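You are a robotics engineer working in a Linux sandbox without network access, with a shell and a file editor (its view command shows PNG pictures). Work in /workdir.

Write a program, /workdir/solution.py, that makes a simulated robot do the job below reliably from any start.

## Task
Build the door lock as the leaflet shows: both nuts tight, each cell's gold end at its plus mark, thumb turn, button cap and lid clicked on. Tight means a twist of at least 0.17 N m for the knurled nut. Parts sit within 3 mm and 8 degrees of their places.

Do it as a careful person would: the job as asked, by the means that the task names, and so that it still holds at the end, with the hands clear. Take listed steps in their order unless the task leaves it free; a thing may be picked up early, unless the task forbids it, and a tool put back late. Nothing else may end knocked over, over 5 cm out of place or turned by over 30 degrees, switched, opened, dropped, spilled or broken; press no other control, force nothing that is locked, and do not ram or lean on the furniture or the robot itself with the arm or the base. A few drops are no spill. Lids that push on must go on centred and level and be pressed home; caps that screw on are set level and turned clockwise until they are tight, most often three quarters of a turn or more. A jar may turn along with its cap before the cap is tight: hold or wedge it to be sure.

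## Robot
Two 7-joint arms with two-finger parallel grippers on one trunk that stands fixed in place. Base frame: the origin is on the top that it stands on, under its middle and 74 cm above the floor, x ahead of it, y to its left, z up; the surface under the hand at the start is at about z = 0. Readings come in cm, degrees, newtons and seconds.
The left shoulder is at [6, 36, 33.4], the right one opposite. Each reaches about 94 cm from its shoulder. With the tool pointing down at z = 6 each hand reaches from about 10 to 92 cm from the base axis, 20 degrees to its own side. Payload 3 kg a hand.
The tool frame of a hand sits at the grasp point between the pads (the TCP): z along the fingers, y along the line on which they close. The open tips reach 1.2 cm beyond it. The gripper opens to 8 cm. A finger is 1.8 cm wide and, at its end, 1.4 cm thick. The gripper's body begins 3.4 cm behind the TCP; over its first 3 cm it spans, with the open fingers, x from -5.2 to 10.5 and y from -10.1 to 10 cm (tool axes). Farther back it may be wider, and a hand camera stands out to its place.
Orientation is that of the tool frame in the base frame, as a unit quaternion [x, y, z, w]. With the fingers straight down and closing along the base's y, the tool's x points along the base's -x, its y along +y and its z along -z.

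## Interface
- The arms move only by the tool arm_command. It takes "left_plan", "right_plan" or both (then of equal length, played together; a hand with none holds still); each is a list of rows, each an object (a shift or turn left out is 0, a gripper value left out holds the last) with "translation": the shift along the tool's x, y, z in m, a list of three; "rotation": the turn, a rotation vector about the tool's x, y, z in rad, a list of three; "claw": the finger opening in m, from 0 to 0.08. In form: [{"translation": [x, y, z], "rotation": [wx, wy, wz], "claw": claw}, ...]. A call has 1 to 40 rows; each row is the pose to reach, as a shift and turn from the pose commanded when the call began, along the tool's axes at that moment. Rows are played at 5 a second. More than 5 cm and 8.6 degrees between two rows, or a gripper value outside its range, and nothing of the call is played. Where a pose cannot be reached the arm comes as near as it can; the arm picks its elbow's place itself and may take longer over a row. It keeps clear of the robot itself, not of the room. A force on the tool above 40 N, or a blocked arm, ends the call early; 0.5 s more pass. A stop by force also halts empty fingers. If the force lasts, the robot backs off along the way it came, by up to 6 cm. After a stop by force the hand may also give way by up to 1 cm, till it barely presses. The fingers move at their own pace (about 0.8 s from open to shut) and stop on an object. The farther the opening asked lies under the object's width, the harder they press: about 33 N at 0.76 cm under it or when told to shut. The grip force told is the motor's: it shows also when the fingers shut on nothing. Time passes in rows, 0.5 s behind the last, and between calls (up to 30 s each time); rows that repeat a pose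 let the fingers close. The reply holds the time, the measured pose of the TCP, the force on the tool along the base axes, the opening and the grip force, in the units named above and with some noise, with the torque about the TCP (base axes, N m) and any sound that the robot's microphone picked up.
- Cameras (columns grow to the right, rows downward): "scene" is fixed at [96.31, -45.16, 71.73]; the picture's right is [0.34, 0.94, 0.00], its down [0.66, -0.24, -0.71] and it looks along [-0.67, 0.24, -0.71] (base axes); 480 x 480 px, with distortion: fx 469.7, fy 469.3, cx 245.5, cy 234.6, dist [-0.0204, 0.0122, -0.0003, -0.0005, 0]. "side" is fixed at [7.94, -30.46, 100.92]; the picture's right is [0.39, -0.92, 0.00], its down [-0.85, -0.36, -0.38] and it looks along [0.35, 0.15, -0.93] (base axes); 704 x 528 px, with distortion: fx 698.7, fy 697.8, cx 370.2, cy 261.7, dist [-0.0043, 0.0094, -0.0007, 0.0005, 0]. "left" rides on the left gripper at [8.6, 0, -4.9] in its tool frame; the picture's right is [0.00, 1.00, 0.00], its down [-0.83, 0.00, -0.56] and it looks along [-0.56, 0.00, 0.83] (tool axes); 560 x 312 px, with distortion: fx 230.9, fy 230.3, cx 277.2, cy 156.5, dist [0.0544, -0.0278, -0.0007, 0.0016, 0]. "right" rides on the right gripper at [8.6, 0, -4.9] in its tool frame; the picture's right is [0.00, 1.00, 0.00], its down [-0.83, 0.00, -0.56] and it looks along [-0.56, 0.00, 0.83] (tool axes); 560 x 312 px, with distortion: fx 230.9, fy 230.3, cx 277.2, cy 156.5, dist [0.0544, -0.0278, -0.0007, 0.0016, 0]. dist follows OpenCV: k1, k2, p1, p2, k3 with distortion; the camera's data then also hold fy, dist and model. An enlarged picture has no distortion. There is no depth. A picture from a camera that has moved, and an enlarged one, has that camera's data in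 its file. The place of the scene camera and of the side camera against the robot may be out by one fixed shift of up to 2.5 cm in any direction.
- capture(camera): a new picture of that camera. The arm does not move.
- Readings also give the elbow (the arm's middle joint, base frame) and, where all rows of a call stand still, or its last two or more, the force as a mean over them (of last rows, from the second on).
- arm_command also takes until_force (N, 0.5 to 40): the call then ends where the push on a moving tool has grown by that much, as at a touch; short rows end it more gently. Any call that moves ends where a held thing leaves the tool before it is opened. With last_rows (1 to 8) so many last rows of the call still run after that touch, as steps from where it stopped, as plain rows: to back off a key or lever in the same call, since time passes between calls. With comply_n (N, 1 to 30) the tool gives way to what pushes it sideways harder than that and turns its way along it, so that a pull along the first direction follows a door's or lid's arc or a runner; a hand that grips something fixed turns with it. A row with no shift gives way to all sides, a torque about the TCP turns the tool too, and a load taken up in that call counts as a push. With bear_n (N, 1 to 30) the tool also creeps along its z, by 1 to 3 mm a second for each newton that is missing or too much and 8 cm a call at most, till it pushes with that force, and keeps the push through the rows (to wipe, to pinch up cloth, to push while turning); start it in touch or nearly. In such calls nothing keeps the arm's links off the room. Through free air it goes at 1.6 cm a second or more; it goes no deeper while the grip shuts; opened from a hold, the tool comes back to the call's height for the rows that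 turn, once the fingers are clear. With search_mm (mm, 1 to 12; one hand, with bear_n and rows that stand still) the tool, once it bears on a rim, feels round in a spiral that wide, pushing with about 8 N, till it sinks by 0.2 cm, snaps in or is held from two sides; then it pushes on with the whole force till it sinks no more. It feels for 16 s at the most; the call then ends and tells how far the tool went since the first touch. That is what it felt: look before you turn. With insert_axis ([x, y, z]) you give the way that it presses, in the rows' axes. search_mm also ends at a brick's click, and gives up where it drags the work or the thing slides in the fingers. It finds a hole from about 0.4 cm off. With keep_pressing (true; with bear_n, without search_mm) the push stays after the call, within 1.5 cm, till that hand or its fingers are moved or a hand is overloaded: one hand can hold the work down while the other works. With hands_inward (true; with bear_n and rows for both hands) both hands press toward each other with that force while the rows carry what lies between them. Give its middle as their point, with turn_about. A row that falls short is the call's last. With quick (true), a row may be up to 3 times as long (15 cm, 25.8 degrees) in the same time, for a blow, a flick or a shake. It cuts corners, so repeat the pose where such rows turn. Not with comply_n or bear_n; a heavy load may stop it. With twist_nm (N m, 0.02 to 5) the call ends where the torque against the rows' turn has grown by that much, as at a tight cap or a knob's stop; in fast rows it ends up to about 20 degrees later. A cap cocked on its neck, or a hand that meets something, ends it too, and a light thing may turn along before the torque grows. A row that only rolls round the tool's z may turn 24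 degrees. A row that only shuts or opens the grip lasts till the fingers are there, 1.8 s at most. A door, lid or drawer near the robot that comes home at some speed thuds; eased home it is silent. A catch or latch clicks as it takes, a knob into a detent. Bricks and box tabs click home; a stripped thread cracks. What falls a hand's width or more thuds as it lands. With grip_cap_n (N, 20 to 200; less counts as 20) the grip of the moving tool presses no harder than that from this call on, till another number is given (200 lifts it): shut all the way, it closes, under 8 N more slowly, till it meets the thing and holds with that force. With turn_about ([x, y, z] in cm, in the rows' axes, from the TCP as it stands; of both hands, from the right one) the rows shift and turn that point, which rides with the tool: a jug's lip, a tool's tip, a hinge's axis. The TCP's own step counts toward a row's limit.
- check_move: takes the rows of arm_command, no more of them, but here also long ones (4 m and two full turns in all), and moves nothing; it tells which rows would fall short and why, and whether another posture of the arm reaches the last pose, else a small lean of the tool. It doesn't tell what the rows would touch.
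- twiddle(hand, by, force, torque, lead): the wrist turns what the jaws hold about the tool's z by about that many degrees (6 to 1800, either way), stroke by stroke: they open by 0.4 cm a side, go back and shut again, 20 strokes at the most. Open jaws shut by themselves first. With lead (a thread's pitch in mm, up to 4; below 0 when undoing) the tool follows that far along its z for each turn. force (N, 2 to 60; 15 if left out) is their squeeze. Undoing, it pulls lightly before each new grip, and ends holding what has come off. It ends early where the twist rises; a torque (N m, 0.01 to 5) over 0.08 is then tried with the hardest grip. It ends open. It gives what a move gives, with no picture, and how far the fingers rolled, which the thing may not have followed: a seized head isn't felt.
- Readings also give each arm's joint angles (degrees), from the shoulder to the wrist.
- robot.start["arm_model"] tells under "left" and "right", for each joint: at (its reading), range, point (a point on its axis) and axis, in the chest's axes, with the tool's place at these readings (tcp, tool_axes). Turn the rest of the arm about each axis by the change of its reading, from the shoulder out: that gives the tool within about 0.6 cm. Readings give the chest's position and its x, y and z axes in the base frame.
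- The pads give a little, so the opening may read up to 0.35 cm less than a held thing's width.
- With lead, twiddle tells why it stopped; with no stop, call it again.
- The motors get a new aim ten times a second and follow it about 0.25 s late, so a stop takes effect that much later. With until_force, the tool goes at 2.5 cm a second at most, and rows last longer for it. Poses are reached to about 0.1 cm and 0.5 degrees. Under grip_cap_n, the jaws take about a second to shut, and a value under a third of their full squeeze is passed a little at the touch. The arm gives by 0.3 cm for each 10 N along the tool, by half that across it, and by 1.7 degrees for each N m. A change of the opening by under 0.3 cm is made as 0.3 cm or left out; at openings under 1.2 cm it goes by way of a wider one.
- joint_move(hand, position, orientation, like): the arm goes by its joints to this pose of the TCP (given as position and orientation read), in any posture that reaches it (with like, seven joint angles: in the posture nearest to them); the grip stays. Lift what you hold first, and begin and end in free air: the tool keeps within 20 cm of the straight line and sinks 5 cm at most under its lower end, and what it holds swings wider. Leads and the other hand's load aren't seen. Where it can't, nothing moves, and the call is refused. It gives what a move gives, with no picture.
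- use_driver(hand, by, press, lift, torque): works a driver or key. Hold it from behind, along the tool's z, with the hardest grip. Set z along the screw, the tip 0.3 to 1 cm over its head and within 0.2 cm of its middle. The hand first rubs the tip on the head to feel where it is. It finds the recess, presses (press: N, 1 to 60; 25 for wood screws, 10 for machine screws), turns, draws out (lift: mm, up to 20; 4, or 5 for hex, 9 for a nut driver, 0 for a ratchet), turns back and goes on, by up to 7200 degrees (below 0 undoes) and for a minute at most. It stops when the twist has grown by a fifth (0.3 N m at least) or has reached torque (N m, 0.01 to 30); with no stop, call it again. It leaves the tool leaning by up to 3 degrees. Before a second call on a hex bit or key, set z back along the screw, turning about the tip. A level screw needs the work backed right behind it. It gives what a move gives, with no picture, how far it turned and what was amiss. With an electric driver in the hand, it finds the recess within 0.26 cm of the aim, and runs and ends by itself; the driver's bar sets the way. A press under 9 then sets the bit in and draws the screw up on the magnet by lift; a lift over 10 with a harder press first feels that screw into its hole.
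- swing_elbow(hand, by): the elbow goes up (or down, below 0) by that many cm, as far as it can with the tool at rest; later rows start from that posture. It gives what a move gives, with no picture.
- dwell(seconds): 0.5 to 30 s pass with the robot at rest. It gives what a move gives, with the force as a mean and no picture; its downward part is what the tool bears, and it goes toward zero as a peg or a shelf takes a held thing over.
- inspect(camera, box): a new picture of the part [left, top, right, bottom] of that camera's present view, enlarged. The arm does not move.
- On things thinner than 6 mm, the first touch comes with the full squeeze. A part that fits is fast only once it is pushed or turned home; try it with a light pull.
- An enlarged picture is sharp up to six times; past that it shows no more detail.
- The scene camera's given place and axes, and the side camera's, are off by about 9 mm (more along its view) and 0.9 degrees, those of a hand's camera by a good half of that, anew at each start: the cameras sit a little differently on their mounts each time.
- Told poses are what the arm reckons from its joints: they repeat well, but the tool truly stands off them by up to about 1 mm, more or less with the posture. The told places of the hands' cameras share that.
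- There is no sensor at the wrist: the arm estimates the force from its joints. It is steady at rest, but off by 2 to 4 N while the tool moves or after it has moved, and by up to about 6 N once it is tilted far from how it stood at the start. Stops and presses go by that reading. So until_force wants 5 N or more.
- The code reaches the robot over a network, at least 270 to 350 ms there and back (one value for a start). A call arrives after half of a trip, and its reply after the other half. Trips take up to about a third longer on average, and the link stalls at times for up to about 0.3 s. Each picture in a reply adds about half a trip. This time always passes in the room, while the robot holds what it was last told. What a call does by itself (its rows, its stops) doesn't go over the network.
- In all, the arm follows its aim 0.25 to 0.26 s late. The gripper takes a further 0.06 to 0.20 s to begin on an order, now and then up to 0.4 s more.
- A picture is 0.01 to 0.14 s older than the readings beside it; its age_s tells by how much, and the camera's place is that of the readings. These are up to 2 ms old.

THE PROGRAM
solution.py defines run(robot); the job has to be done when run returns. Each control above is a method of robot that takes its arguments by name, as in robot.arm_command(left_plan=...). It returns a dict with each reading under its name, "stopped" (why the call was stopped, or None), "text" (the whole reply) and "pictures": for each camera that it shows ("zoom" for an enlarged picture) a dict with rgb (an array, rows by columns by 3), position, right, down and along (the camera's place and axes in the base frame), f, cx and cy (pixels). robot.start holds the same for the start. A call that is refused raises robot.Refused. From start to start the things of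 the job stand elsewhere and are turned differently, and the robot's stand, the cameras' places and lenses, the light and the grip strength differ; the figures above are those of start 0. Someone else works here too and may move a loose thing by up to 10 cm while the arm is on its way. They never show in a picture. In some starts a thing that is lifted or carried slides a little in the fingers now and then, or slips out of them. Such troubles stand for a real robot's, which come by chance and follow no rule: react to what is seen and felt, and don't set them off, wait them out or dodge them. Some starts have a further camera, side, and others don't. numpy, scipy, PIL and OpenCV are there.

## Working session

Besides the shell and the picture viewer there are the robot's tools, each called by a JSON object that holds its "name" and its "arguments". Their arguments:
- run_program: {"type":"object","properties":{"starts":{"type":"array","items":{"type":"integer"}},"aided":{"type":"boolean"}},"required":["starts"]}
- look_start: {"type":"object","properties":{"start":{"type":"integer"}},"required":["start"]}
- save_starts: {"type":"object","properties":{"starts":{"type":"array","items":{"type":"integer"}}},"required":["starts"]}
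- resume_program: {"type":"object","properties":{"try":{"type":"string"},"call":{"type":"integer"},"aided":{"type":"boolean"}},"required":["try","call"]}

Start 0 reads:
t: 0.0
left_position: [54.36, -1.62, 35.98]
left_orientation: [-0.001, 1.0, 0.0, 0.0]
left_force: [0.0, 0.0, 0.0]
left_ft_torque: [0.0, 0.0, 0.0]
left_gripper_width: 8.0
left_grip_force: 0.1
left_joint angles: [35.9, 10.3, 2.2, 101.2, -0.4, 68.6, 38.2]
left_elbow: [16.9, 27.7, 63.0]
right_position: [39.46, -53.29, 32.29]
right_orientation: [-0.001, 1.0, 0.0, 0.0]
right_force: [0.0, 0.0, 0.0]
right_ft_torque: [0.0, 0.0, 0.0]
right_gripper_width: 8.0
right_grip_force: 0.0
right_joint angles: [-28.2, -29.9, 0.8, 149.6, 0.5, 60.2, -27.9]
right_elbow: [-1.48, -31.81, 64.9]
chest position: [-0.0, 0.0, 33.39]
chest axes: [[1.0, 0.0004, 0.0], [-0.0004, 1.0, 0.0], [0.0, 0.0, 1.0]]
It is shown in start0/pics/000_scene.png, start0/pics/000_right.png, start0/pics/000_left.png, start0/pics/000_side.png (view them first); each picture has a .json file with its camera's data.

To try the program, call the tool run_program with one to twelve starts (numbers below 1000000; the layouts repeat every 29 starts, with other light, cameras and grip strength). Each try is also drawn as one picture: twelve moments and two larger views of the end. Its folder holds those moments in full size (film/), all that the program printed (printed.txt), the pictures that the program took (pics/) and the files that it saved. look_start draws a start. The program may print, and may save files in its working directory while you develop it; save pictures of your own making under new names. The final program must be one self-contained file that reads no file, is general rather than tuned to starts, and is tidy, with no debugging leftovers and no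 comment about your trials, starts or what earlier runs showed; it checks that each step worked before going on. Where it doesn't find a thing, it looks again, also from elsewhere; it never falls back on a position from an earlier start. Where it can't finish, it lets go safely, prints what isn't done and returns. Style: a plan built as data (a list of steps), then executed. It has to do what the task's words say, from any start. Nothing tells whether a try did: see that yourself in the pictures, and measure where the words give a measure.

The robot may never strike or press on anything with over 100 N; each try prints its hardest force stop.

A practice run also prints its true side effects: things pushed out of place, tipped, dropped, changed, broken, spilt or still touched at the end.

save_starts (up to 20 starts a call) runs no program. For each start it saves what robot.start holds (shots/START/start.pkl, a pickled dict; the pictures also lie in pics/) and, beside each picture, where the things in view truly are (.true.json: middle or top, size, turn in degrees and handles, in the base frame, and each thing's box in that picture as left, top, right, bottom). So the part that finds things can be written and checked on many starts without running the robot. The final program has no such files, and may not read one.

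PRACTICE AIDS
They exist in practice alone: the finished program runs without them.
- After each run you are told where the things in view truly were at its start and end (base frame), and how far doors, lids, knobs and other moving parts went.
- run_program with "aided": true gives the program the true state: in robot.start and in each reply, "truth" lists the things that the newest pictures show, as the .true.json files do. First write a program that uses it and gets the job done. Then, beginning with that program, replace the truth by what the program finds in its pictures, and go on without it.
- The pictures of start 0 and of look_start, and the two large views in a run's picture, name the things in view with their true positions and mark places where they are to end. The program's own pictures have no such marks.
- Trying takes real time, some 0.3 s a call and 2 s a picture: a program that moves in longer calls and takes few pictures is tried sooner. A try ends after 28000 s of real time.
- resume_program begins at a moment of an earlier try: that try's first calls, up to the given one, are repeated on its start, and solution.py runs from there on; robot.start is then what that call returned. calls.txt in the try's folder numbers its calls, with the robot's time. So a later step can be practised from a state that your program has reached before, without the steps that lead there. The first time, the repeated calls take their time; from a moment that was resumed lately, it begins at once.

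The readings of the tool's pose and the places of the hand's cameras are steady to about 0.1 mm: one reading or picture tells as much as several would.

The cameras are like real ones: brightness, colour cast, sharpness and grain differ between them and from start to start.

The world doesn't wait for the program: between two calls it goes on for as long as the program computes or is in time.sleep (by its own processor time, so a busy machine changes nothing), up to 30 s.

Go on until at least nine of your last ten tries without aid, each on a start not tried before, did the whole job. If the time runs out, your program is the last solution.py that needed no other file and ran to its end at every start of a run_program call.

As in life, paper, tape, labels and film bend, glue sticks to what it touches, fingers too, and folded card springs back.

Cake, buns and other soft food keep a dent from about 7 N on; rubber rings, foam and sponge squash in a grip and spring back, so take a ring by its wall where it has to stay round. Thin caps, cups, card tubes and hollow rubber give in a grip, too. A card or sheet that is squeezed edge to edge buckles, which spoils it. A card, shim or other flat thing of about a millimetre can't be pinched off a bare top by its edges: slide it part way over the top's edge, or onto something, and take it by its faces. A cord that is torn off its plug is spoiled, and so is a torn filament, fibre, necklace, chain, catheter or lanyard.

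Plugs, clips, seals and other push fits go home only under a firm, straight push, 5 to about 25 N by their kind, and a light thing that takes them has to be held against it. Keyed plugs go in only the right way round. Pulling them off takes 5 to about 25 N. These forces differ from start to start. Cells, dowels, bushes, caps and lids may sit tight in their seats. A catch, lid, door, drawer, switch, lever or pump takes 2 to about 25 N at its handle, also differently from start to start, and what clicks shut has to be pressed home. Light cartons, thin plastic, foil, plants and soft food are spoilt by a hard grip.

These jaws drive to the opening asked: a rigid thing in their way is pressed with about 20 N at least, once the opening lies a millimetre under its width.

```bash
cd /workdir; ls -laR . | head -100; nproc; free -g; python3 --version
```

```text
.:
total 16
drwxr-xr-x  4 agent agent 4096 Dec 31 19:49 .
drwxr-xr-x 22 root  root  4096 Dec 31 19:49 ..
drwxr-xr-x  2 agent agent 4096 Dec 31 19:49 pics
drwxr-xr-x  3 agent agent 4096 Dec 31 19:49 start0

./pics:
total 8
drwxr-xr-x 2 agent agent 4096 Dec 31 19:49 .
drwxr-xr-x 4 agent agent 4096 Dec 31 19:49 ..

./start0:
total 12
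drwxr-xr-x 3 agent agent 4096 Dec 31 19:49 .
drwxr-xr-x 4 agent agent 4096 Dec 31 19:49 ..
drwxr-xr-x 2 agent agent 4096 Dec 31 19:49 pics

./start0/pics:
total 1404
drwxr-xr-x 2 agent agent   4096 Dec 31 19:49 .
drwxr-xr-x 3 agent agent   4096 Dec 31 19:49 ..
-rw-r--r-- 1 agent agent    271 Jan  1  1970 000_left.json
-rw-r--r-- 1 agent agent 281119 Jan  1  1970 000_left.png
-rw-r--r-- 1 agent agent    272 Jan  1  1970 000_right.json
-rw-r--r-- 1 agent agent 223963 Jan  1  1970 000_right.png
-rw-r--r-- 1 agent agent    271 Jan  1  1970 000_scene.json
-rw-r--r-- 1 agent agent 349051 Jan  1  1970 000_scene.png
-rw-r--r-- 1 agent agent    274 Jan  1  1970 000_side.json
-rw-r--r-- 1 agent agent 551421 Jan  1  1970 000_side.png
2
               total        used        free      shared  buff/cache   available
Mem:               3           0           3           0           0           3
Swap:              0           0           0
Python 3.13.15
```

View /workdir/start0/pics/000_scene.png

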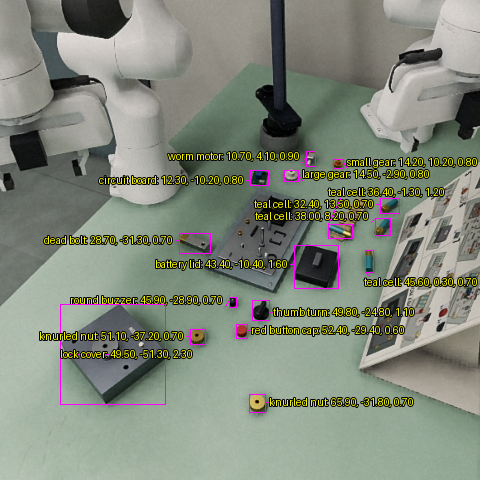

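View /workdir/start0/pics/000_side.png

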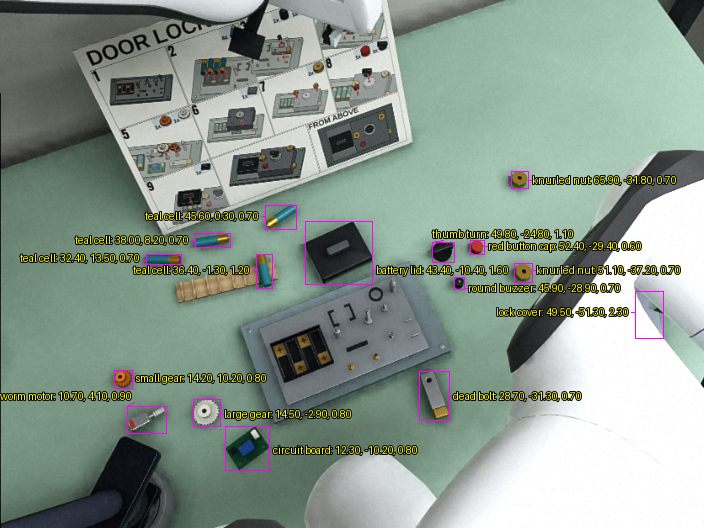

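View /workdir/start0/pics/000_left.png

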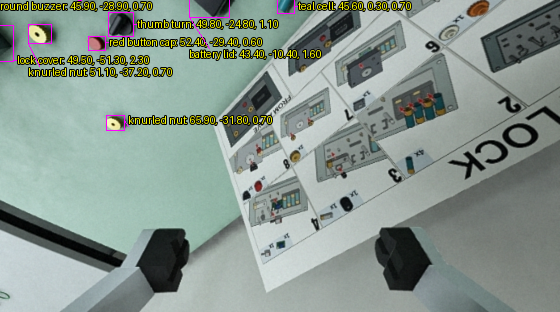

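View /workdir/start0/pics/000_right.png

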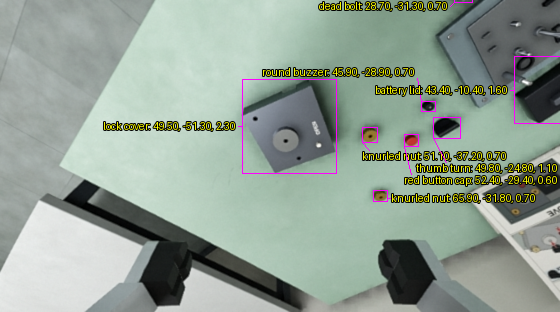

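{"name": "save_starts", "arguments": {"starts": [0,1,2,3,4,5,6,7,8,9,10,11,12,13,14,15,16,17,18,19]}}

```text
shots/0: start.pkl, pics/000_scene.true.json, pics/000_right.true.json, pics/000_left.true.json, pics/000_side.true.json
shots/1: start.pkl, pics/000_scene.true.json, pics/000_right.true.json, pics/000_left.true.json, pics/000_side.true.json
shots/2: start.pkl, pics/000_scene.true.json, pics/000_right.true.json, pics/000_left.true.json, pics/000_side.true.json
shots/3: start.pkl, pics/000_scene.true.json, pics/000_right.true.json, pics/000_left.true.json, pics/000_side.true.json
shots/4: start.pkl, pics/000_scene.true.json, pics/000_right.true.json, pics/000_left.true.json, pics/000_side.true.json
shots/5: start.pkl, pics/000_scene.true.json, pics/000_right.true.json, pics/000_left.true.json, pics/000_side.true.json
shots/6: start.pkl, pics/000_scene.true.json, pics/000_right.true.json, pics/000_left.true.json, pics/000_side.true.json
shots/7: start.pkl, pics/000_scene.true.json, pics/000_right.true.json, pics/000_left.true.json, pics/000_side.true.json
shots/8: start.pkl, pics/000_scene.true.json, pics/000_right.true.json, pics/000_left.true.json, pics/000_side.true.json
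shots/9: start.pkl, pics/000_scene.true.json, pics/000_right.true.json, pics/000_left.true.json, pics/000_side.true.json
shots/10: start.pkl, pics/000_scene.true.json, pics/000_right.true.json, pics/000_left.true.json, pics/000_side.true.json
shots/11: start.pkl, pics/000_scene.true.json, pics/000_right.true.json, pics/000_left.true.json, pics/000_side.true.json
shots/12: start.pkl, pics/000_scene.true.json, pics/000_right.true.json, pics/000_left.true.json, pics/000_side.true.json
shots/13: start.pkl, pics/000_scene.true.json, pics/000_right.true.json, pics/000_left.true.json, pics/000_side.true.json
shots/14: start.pkl, pics/000_scene.true.json, pics/000_right.true.json, pics/000_left.true.json, pics/000_side.true.json
shots/15: start.pkl, pics/000_scene.true.json, pics/000_right.true.json, pics/000_left.true.json, pics/000_side.true.json
shots/16: start.pkl, pics/000_scene.true.json, pics/000_right.true.json, pics/000_left.true.json, pics/000_side.true.json
shots/17: start.pkl, pics/000_scene.true.json, pics/000_right.true.json, pics/000_left.true.json, pics/000_side.true.json
shots/18: start.pkl, pics/000_scene.true.json, pics/000_right.true.json, pics/000_left.true.json, pics/000_side.true.json
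shots/19: start.pkl, pics/000_scene.true.json, pics/000_right.true.json, pics/000_left.true.json, pics/000_side.true.json
```

```bash
cd /workdir; cat start0/pics/*.json; pip list 2>/dev/null
```

```text
{"position": [45.85, -1.62, 40.81], "right": [-0.0008, 1.0, 0.0008], "down": [0.8263, 0.0003, 0.5632], "along": [0.5632, 0.0011, -0.8263], "f": 230.9, "cx": 277.2, "cy": 156.5, "fy": 230.3, "dist": [0.0544, -0.0278, -0.0007, 0.0016, 0], "model": "radial", "age_s": 0.043}{"position": [30.71, -53.39, 37.22], "right": [-0.0021, 1.0, 0.0006], "down": [0.8257, 0.0014, 0.5641], "along": [0.5641, 0.0017, -0.8257], "f": 230.9, "cx": 277.2, "cy": 156.5, "fy": 230.3, "dist": [0.0544, -0.0278, -0.0007, 0.0016, 0], "model": "radial", "age_s": 0.036}{"position": [96.31, -45.16, 71.73], "right": [0.339, 0.9408, 0.0], "down": [0.6634, -0.2391, -0.709], "along": [-0.667, 0.2403, -0.7052], "f": 469.7, "cx": 245.5, "cy": 234.6, "fy": 469.3, "dist": [-0.0204, 0.0122, -0.0003, -0.0005, 0], "model": "radial", "age_s": 0.03}{"position": [7.94, -30.46, 100.92], "right": [0.385, -0.9229, 0.0], "down": [-0.8543, -0.3563, -0.3783], "along": [0.3491, 0.1456, -0.9257], "f": 698.7, "cx": 370.2, "cy": 261.7, "fy": 697.8, "dist": [-0.0043, 0.0094, -0.0007, 0.0005, 0], "model": "radial", "age_s": 0.041}
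```

{"name": "save_starts", "arguments": {"starts": [20,21,22,23,24,25,26,27,28,29,30,31,32,33,34,35,36,37,38,39]}}

```text
shots/20: start.pkl, pics/000_scene.true.json, pics/000_right.true.json, pics/000_left.true.json, pics/000_side.true.json
shots/21: start.pkl, pics/000_scene.true.json, pics/000_right.true.json, pics/000_left.true.json, pics/000_side.true.json
shots/22: start.pkl, pics/000_scene.true.json, pics/000_right.true.json, pics/000_left.true.json, pics/000_side.true.json
shots/23: start.pkl, pics/000_scene.true.json, pics/000_right.true.json, pics/000_left.true.json, pics/000_side.true.json
shots/24: start.pkl, pics/000_scene.true.json, pics/000_right.true.json, pics/000_left.true.json, pics/000_side.true.json
shots/25: start.pkl, pics/000_scene.true.json, pics/000_right.true.json, pics/000_left.true.json, pics/000_side.true.json
shots/26: start.pkl, pics/000_scene.true.json, pics/000_right.true.json, pics/000_left.true.json, pics/000_side.true.json
shots/27: start.pkl, pics/000_scene.true.json, pics/000_right.true.json, pics/000_left.true.json, pics/000_side.true.json
shots/28: start.pkl, pics/000_scene.true.json, pics/000_right.true.json, pics/000_left.true.json, pics/000_side.true.json
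shots/29: start.pkl, pics/000_scene.true.json, pics/000_right.true.json, pics/000_left.true.json, pics/000_side.true.json
shots/30: start.pkl, pics/000_scene.true.json, pics/000_right.true.json, pics/000_left.true.json, pics/000_side.true.json
shots/31: start.pkl, pics/000_scene.true.json, pics/000_right.true.json, pics/000_left.true.json, pics/000_side.true.json
shots/32: start.pkl, pics/000_scene.true.json, pics/000_right.true.json, pics/000_left.true.json, pics/000_side.true.json
shots/33: start.pkl, pics/000_scene.true.json, pics/000_right.true.json, pics/000_left.true.json, pics/000_side.true.json
shots/34: start.pkl, pics/000_scene.true.json, pics/000_right.true.json, pics/000_left.true.json, pics/000_side.true.json
shots/35: start.pkl, pics/000_scene.true.json, pics/000_right.true.json, pics/000_left.true.json, pics/000_side.true.json
shots/36: start.pkl, pics/000_scene.true.json, pics/000_right.true.json, pics/000_left.true.json, pics/000_side.true.json
shots/37: start.pkl, pics/000_scene.true.json, pics/000_right.true.json, pics/000_left.true.json, pics/000_side.true.json
shots/38: start.pkl, pics/000_scene.true.json, pics/000_right.true.json, pics/000_left.true.json, pics/000_side.true.json
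shots/39: start.pkl, pics/000_scene.true.json, pics/000_right.true.json, pics/000_left.true.json, pics/000_side.true.json
```

```bash
cd /workdir; ls shots/0 shots/0/pics; cat shots/0/pics/000_side.true.json; echo; cat shots/0/pics/000_scene.true.json; python3 -c "
import pickle
d=pickle.load(open('shots/0/start.pkl','rb'))
for k,v in d.items():
    if k=='pictures':
        for c,p in v.items():
            print(c,{a:(b if a!='rgb' else b.shape) for a,b in p.items()})
    else: print(k,':',v)
"; python3 -c "import cv2,scipy,numpy,PIL;print(cv2.__version__,scipy.__version__,numpy.__version__,PIL.__version__)"
```

```text
shots/0:
pics
start.pkl

shots/0/pics:
000_left.json
000_left.png
000_left.true.json
000_right.json
000_right.png
000_right.true.json
000_scene.json
000_scene.png
000_scene.true.json
000_side.json
000_side.png
000_side.true.json
{"time_s": 0.0, "things": [{"name": "dead bolt", "centre": [28.7, -31.3, 0.7], "size": [6.4, 2.0, 1.3], "yaw": -139.0, "tilt": 0, "foot_top_z": [0.0, 1.3], "box": [419, 371, 449, 420]}, {"name": "round buzzer", "centre": [45.9, -28.9, 0.7], "size": [1.4, 1.4, 1.3], "yaw": -72.0, "tilt": 0, "foot_top_z": [0.0, 1.3], "box": [454, 277, 464, 289]}, {"name": "worm motor", "centre": [10.7, 4.1, 0.9], "size": [5.0, 1.8, 1.7], "yaw": -37.0, "tilt": 0, "foot_top_z": [0.0, 1.7], "box": [127, 406, 166, 433]}, {"name": "large gear", "centre": [14.5, -2.9, 0.8], "size": [3.0, 3.0, 1.6], "yaw": -180.0, "tilt": 0, "foot_top_z": [0.0, 1.6], "box": [193, 399, 220, 426]}, {"name": "small gear", "centre": [14.2, 10.2, 0.8], "size": [2.0, 2.0, 1.6], "yaw": 46.0, "tilt": 0, "foot_top_z": [0.0, 1.6], "box": [114, 370, 132, 388]}, {"name": "circuit board", "centre": [12.3, -10.2, 0.8], "size": [5.0, 3.6, 1.6], "yaw": -30.0, "tilt": 0, "foot_top_z":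 [0.0, 1.6], "box": [225, 426, 269, 470]}, {"name": "lock cover", "centre": [49.5, -51.3, 2.3], "size": [12.6, 11.6, 4.5], "yaw": -156.0, "tilt": 0, "foot_top_z": [0.0, 4.5], "box": [635, 291, 663, 338]}, {"name": "teal cell", "centre": [32.4, 13.5, 0.7], "size": [1.4, 5.0, 1.4], "yaw": -160.0, "tilt": 0, "foot_top_z": [0.0, 1.4], "box": [146, 254, 181, 264]}, {"name": "teal cell", "centre": [38.0, 8.2, 0.7], "size": [1.4, 5.0, 1.4], "yaw": -147.0, "tilt": 0, "foot_top_z": [0.0, 1.4], "box": [195, 233, 230, 247]}, {"name": "teal cell", "centre": [45.6, 0.3, 0.7], "size": [1.4, 5.0, 1.4], "yaw": 60.0, "tilt": 0, "foot_top_z": [0.0, 1.4], "box": [265, 205, 296, 229]}, {"name": "teal cell", "centre": [36.4, -1.3, 1.2], "size": [1.4, 5.0, 1.4], "yaw": -53.0, "tilt": 7, "foot_top_z": [0.4, 2.0], "box": [256, 254, 272, 288]}, {"name": "knurled nut", "centre": [51.1, -37.2, 0.7], "size": [2.2, 2.2, 1.4], "yaw": 109.0, "tilt": 0, "foot_top_z": [0.0, 1.4], "box": [514, 263, 532, 282]}, {"name": "knurled nut", "centre": [65.9, -31.8, 0.7], "size": [2.2, 2.2, 1.4], "yaw": 31.0, "tilt": 0, "foot_top_z": [0.0, 1.4], "box": [511, 171, 528, 188]}, {"name": "thumb turn", "centre": [49.8, -24.8, 1.1], "size": [3.4, 2.8, 2.2], "yaw": 134.0, "tilt": 0, "foot_top_z": [0.0, 2.2], "box": [432, 242, 454, 262]}, {"name": "red button cap", "centre": [52.4, -29.4, 0.6], "size": [1.9, 1.9, 1.2], "yaw": 50.0, "tilt": 0, "foot_top_z": [0.0, 1.2], "box": [470, 240, 484, 254]}, {"name": "battery lid", "centre": [43.4, -10.4, 1.6], "size": [8.3, 6.7, 3.2], "yaw": -41.0, "tilt": 0, "foot_top_z": [0.0, 3.2], "box": [305, 221, 372, 284]}]}
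{"time_s": 0.0, "things": [{"name": "dead bolt", "centre": [28.7, -31.3, 0.7], "size": [6.4, 2.0, 1.3], "yaw": -139.0, "tilt": 0, "foot_top_z": [0.0, 1.3], "box": [179, 233, 210, 253]}, {"name": "round buzzer", "centre": [45.9, -28.9, 0.7], "size": [1.4, 1.4, 1.3], "yaw": -72.0, "tilt": 0, "foot_top_z": [0.0, 1.3], "box": [229, 297, 236, 307]}, {"name": "worm motor", "centre": [10.7, 4.1, 0.9], "size": [5.0, 1.8, 1.7], "yaw": -37.0, "tilt": 0, "foot_top_z": [0.0, 1.7], "box": [306, 151, 315, 166]}, {"name": "large gear", "centre": [14.5, -2.9, 0.8], "size": [3.0, 3.0, 1.6], "yaw": -180.0, "tilt": 0, "foot_top_z": [0.0, 1.6], "box": [284, 170, 298, 181]}, {"name": "small gear", "centre": [14.2, 10.2, 0.8], "size": [2.0, 2.0, 1.6], "yaw": 46.0, "tilt": 0, "foot_top_z": [0.0, 1.6], "box": [333, 159, 343, 168]}, {"name": "circuit board", "centre": [12.3, -10.2, 0.8], "size": [5.0, 3.6, 1.6], "yaw": -30.0, "tilt": 0, "foot_top_z": [0.0, 1.6], "box": [250, 170, 268, 185]}, {"name": "lock cover", "centre": [49.5, -51.3, 2.3], "size": [12.6, 11.6, 4.5], "yaw": -156.0, "tilt": 0, "foot_top_z": [0.0, 4.5], "box": [60, 304, 165, 404]}, {"name": "teal cell", "centre": [32.4, 13.5, 0.7], "size": [1.4, 5.0, 1.4], "yaw": -160.0, "tilt": 0, "foot_top_z": [0.0, 1.4], "box": [380, 198, 399, 213]}, {"name": "teal cell", "centre": [38.0, 8.2, 0.7], "size": [1.4, 5.0, 1.4], "yaw": -147.0, "tilt": 0, "foot_top_z": [0.0, 1.4], "box": [375, 218, 390, 235]}, {"name": "teal cell", "centre": [45.6, 0.3, 0.7], "size": [1.4, 5.0, 1.4], "yaw": 60.0, "tilt": 0, "foot_top_z": [0.0, 1.4], "box": [365, 250, 373, 272]}, {"name": "teal cell", "centre": [36.4, -1.3, 1.2], "size": [1.4, 5.0, 1.4], "yaw": -53.0, "tilt": 7, "foot_top_z": [0.4, 2.0], "box": [328, 224, 352, 238]}, {"name": "knurled nut", "centre":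 [51.1, -37.2, 0.7], "size": [2.2, 2.2, 1.4], "yaw": 109.0, "tilt": 0, "foot_top_z": [0.0, 1.4], "box": [190, 329, 205, 344]}, {"name": "knurled nut", "centre": [65.9, -31.8, 0.7], "size": [2.2, 2.2, 1.4], "yaw": 31.0, "tilt": 0, "foot_top_z": [0.0, 1.4], "box": [249, 394, 265, 412]}, {"name": "thumb turn", "centre": [49.8, -24.8, 1.1], "size": [3.4, 2.8, 2.2], "yaw": 134.0, "tilt": 0, "foot_top_z": [0.0, 2.2], "box": [252, 300, 269, 320]}, {"name": "red button cap", "centre": [52.4, -29.4, 0.6], "size": [1.9, 1.9, 1.2], "yaw": 50.0, "tilt": 0, "foot_top_z": [0.0, 1.2], "box": [236, 324, 247, 338]}, {"name": "battery lid", "centre": [43.4, -10.4, 1.6], "size": [8.3, 6.7, 3.2], "yaw": -41.0, "tilt": 0, "foot_top_z": [0.0, 3.2], "box": [294, 245, 338, 288]}]}stopped : None
text : t: 0.0
left_position: [54.36, -1.62, 35.98]
left_orientation: [-0.001, 1.0, 0.0, 0.0]
left_force: [0.0, 0.0, 0.0]
left_ft_torque: [0.0, 0.0, 0.0]
left_gripper_width: 8.0
left_grip_force: 0.1
left_joint angles: [35.9, 10.3, 2.2, 101.2, -0.4, 68.6, 38.2]
left_elbow: [16.9, 27.7, 63.0]
right_position: [39.46, -53.29, 32.29]
right_orientation: [-0.001, 1.0, 0.0, 0.0]
right_force: [0.0, 0.0, 0.0]
right_ft_torque: [0.0, 0.0, 0.0]
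right_gripper_width: 8.0
right_grip_force: 0.0
right_joint angles: [-28.2, -29.9, 0.8, 149.6, 0.5, 60.2, -27.9]
right_elbow: [-1.48, -31.81, 64.9]
chest position: [-0.0, 0.0, 33.39]
chest axes: [[1.0, 0.0004, 0.0], [-0.0004, 1.0, 0.0], [0.0, 0.0, 1.0]]
t : 0.0
left_position : [54.36, -1.62, 35.98]
left_orientation : [-0.001, 1.0, 0.0, 0.0]
left_force : [0.0, 0.0, 0.0]
left_ft_torque : [0.0, 0.0, 0.0]
left_gripper_width : 8.0
left_grip_force : 0.1
left_joint angles : [35.9, 10.3, 2.2, 101.2, -0.4, 68.6, 38.2]
left_elbow : [16.9, 27.7, 63.0]
right_position : [39.46, -53.29, 32.29]
right_orientation : [-0.001, 1.0, 0.0, 0.0]
right_force : [0.0, 0.0, 0.0]
right_ft_torque : [0.0, 0.0, 0.0]
right_gripper_width : 8.0
right_grip_force : 0.0
right_joint angles : [-28.2, -29.9, 0.8, 149.6, 0.5, 60.2, -27.9]
right_elbow : [-1.48, -31.81, 64.9]
chest position : [-0.0, 0.0, 33.39]
chest axes : [[1.0, 0.0004, 0.0], [-0.0004, 1.0, 0.0], [0.0, 0.0, 1.0]]
scene {'position': array([ 96.31, -45.16,  71.73]), 'right': array([0.339 , 0.9408, 0.    ]), 'down': array([ 0.6634, -0.2391, -0.709 ]), 'along': array([-0.667 ,  0.2403, -0.7052]), 'f': 469.7, 'cx': 245.5, 'cy': 234.6, 'fy': 469.3, 'dist': array([-0.0204,  0.0122, -0.0003, -0.0005,  0.    ]), 'model': 'radial', 'age_s': 0.03, 'rgb': (480, 480, 3)}
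right {'position': array([ 30.71, -53.39,  37.22]), 'right': array([-2.1e-03,  1.0e+00,  6.0e-04]), 'down': array([0.8257, 0.0014, 0.5641]), 'along': array([ 0.5641,  0.0017, -0.8257]), 'f': 230.9, 'cx': 277.2, 'cy': 156.5, 'fy': 230.3, 'dist': array([ 0.0544, -0.0278, -0.0007,  0.0016,  0.    ]), 'model': 'radial', 'age_s': 0.036, 'rgb': (312, 560, 3)}
left {'position': array([45.85, -1.62, 40.81]), 'right': array([-8.e-04,  1.e+00,  8.e-04]), 'down': array([8.263e-01, 3.000e-04, 5.632e-01]), 'along': array([ 0.5632,  0.0011, -0.8263]), 'f': 230.9, 'cx': 277.2, 'cy': 156.5, 'fy': 230.3, 'dist': array([ 0.0544, -0.0278, -0.0007,  0.0016,  0.    ]), 'model': 'radial', 'age_s': 0.043, 'rgb': (312, 560, 3)}
side {'position': array([  7.94, -30.46, 100.92]), 'right': array([ 0.385 , -0.9229,  0.    ]), 'down': array([-0.8543, -0.3563, -0.3783]), 'along': array([ 0.3491,  0.1456, -0.9257]), 'f': 698.7, 'cx': 370.2, 'cy': 261.7, 'fy': 697.8, 'dist': array([-0.0043,  0.0094, -0.0007,  0.0005,  0.    ]), 'model': 'radial', 'age_s': 0.041, 'rgb': (528, 704, 3)}
arm_model : {'left': {'at': [35.89, 10.26, 2.15, 101.17, -0.4, 68.6, 38.19], 'range': [[-164.0, 164.0], [-99.0, 99.0], [-164.0, 164.0], [6.0, 174.0], [-164.0, 164.0], [-33.0, 179.0], [-209.0, 119.0]], 'point': [[6.0, 36.0, 0.0], [6.0, 36.0, 0.0], [10.56, 32.7, 31.1], [16.95, 27.69, 29.63], [47.46, 3.79, 23.29], [47.46, 3.79, 23.29], [54.38, -1.64, 12.59]], 'axis': [[0.0, 0.0, -1.0], [0.5862, 0.8102, 0.0], [-0.1443, 0.1044, -0.984], [0.6158, 0.7879, -0.0067], [-0.732, 0.5752, 0.3652], [0.6178, 0.7863, -0.0001], [0.0003, -0.0001, 1.0]], 'slides': [False, False, False, False, False, False, False], 'tcp': [54.38, -1.64, 2.59], 'tool_axes': [[-1.0, -0.0005, 0.0003], [-0.0005, 1.0, 0.0001], [-0.0003, 0.0001, -1.0]]}, 'right': {'at':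 [-28.2, -29.88, 0.79, 149.64, 0.46, 60.19, -27.85], 'range': [[-164.0, 164.0], [-99.0, 99.0], [-164.0, 164.0], [6.0, 174.0], [-164.0, 164.0], [-33.0, 179.0], [-209.0, 119.0]], 'point': [[6.0, -36.0, 0.0], [6.0, -36.0, 0.0], [-7.87, -28.56, 27.4], [-1.52, -31.84, 31.51], [31.64, -49.2, 19.61], [31.64, -49.2, 19.61], [39.44, -53.3, 8.92]], 'axis': [[0.0, 0.0, 1.0], [0.4726, 0.8813, 0.0], [-0.439, 0.2354, 0.8671], [0.462, 0.8869, -0.0069], [0.7683, -0.4041, -0.4965], [0.4655, 0.885, 0.0001], [0.0007, -0.0002, -1.0]], 'slides': [False, False, False, False, False, False, False], 'tcp': [39.44, -53.31, -1.08], 'tool_axes': [[-1.0, -0.0019, -0.0007], [-0.0019, 1.0, -0.0002], [0.0007, -0.0002, -1.0]]}}
4.12.0 1.16.1 2.3.5 12.3.0
```

```bash
cd /workdir; mkdir -p view; cat > montage.py <<'EOF'
import sys, cv2, numpy as np
def montage(paths, out, cols=3, scale=1.0, labels=None):
    ims=[]
    for i,p in enumerate(paths):
        im=cv2.imread(p) if isinstance(p,str) else p
        if im is None: im=np.zeros((100,100,3),np.uint8)
        im=cv2.resize(im,None,fx=scale,fy=scale,interpolation=cv2.INTER_AREA if scale<1 else cv2.INTER_CUBIC)
        lab=labels[i] if labels else (p[-32:] if isinstance(p,str) else str(i))
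        cv2.putText(im,lab,(4,14),cv2.FONT_HERSHEY_SIMPLEX,0.45,(0,0,255),1,cv2.LINE_AA)
        ims.append(im)
    h=max(i.shape[0] for i in ims); w=max(i.shape[1] for i in ims)
    rows=(len(ims)+cols-1)//cols
    M=np.zeros((rows*h,cols*w,3),np.uint8)
    for k,im in enumerate(ims):
        r,c=divmod(k,cols); M[r*h:r*h+im.shape[0],c*w:c*w+im.shape[1]]=im
    cv2.imwrite(out,M)
if __name__=='__main__':
    montage(sys.argv[4:],sys.argv[1],int(sys.argv[2]),float(sys.argv[3]))
EOF
python3 montage.py view/a.png 3 0.9 $(for i in 1 2 3 4 5 6 7 8 9; do echo shots/$i/pics/000_side.png; done)
python3 montage.py view/b.png 4 1 $(for i in 1 2 3 4 5 6 7 8 9 10 11 12; do echo shots/$i/pics/000_scene.png; done)
```

```text
(no output)
```

View /workdir/view/a.png

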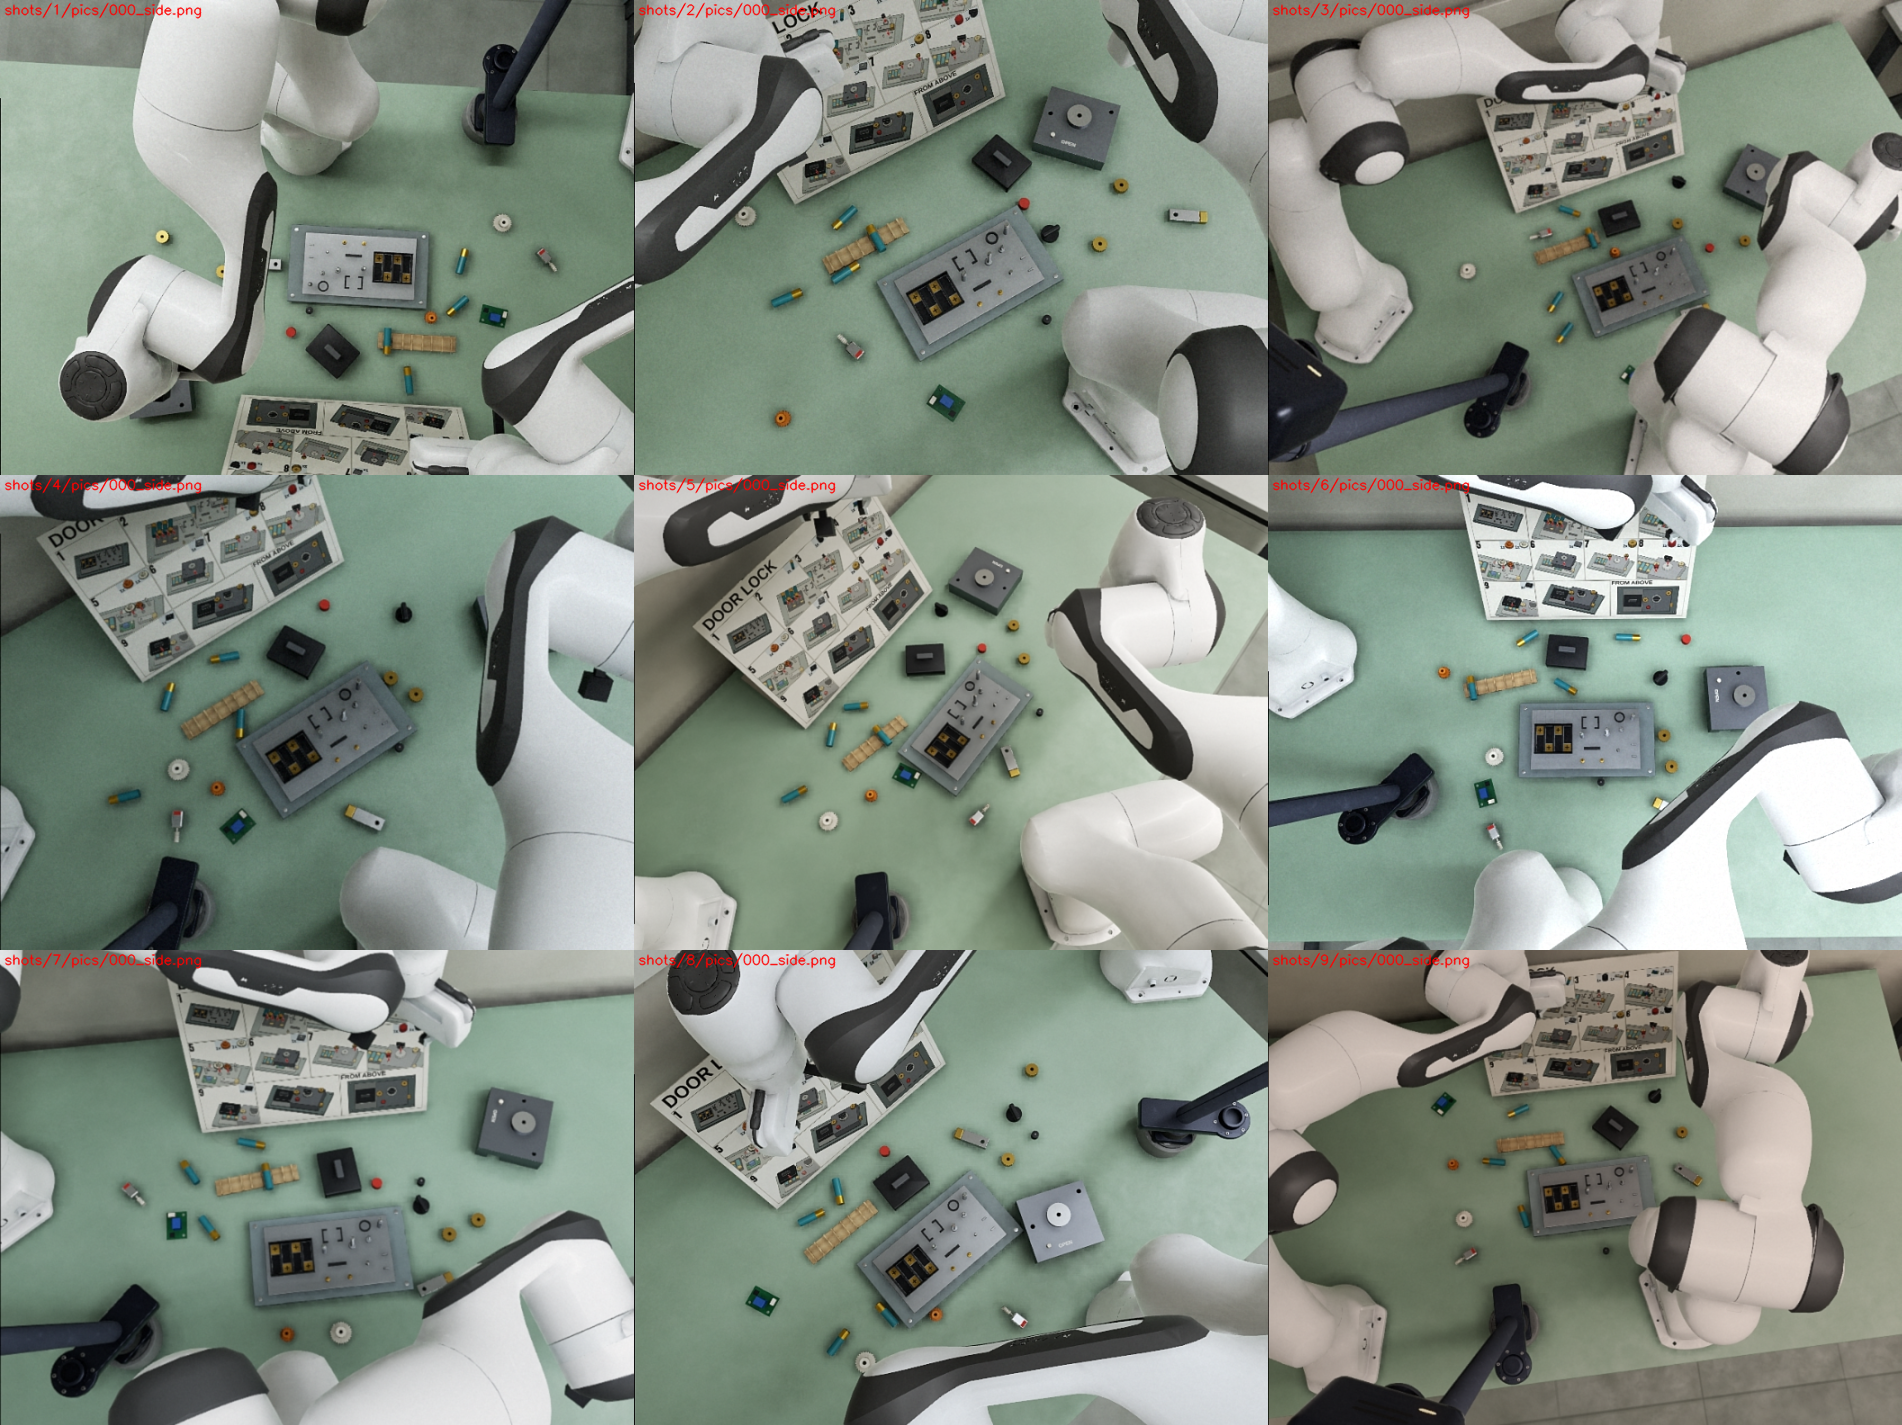

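View /workdir/view/b.png

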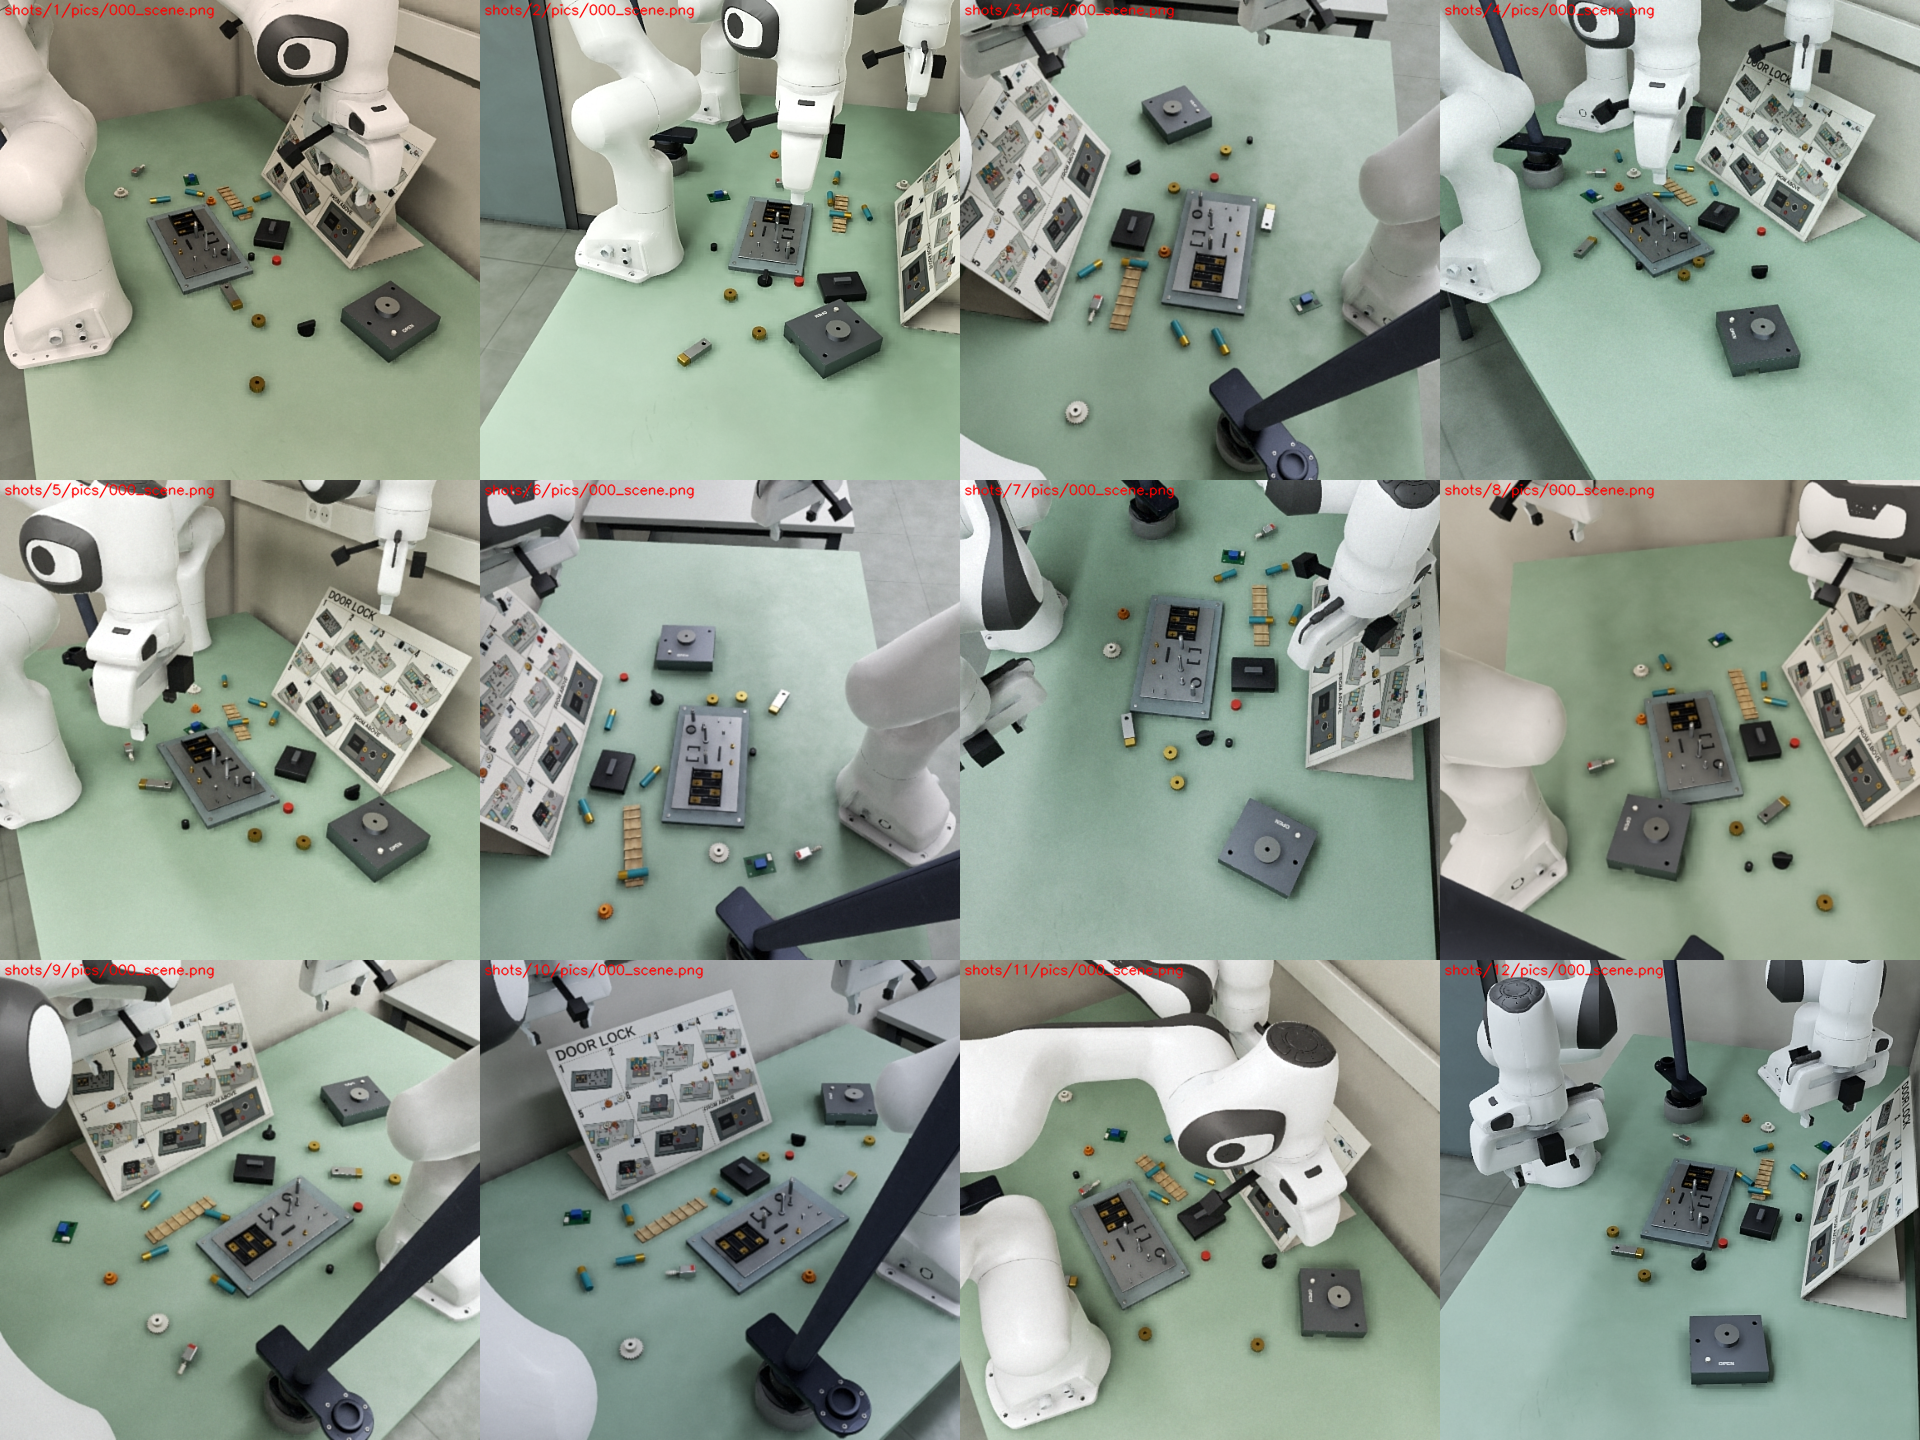

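{"name": "look_start", "arguments": {"start": 6}}

```text
t: 0.0
left_position: [60.2, -2.99, 31.69]
left_orientation: [-0.001, 1.0, 0.0, 0.0]
left_force: [0.0, 0.0, 0.0]
left_ft_torque: [0.0, 0.0, 0.0]
left_gripper_width: 8.0
left_grip_force: 0.1
left_joint angles: [36.6, 21.8, -1.0, 91.0, 0.4, 67.2, 35.5]
left_elbow: [21.61, 24.61, 59.7]
right_position: [44.77, -49.18, 32.9]
right_orientation: [-0.001, 1.0, 0.0, 0.0]
right_force: [0.0, 0.0, 0.0]
right_ft_torque: [0.0, 0.0, 0.0]
right_gripper_width: 8.0
right_grip_force: 0.1
right_joint angles: [-19.1, -23.9, 0.3, 143.9, 0.1, 60.1, -19.0]
right_elbow: [1.0, -34.18, 65.59]
chest position: [0.0, -0.02, 33.41]
chest axes: [[1.0, 0.0004, 0.0], [-0.0004, 1.0, 0.0], [0.0, 0.0, 1.0]]
pictures: runs/003_start6/pics/000_scene.png, runs/003_start6/pics/000_right.png, runs/003_start6/pics/000_left.png, runs/003_start6/pics/000_side.png
```

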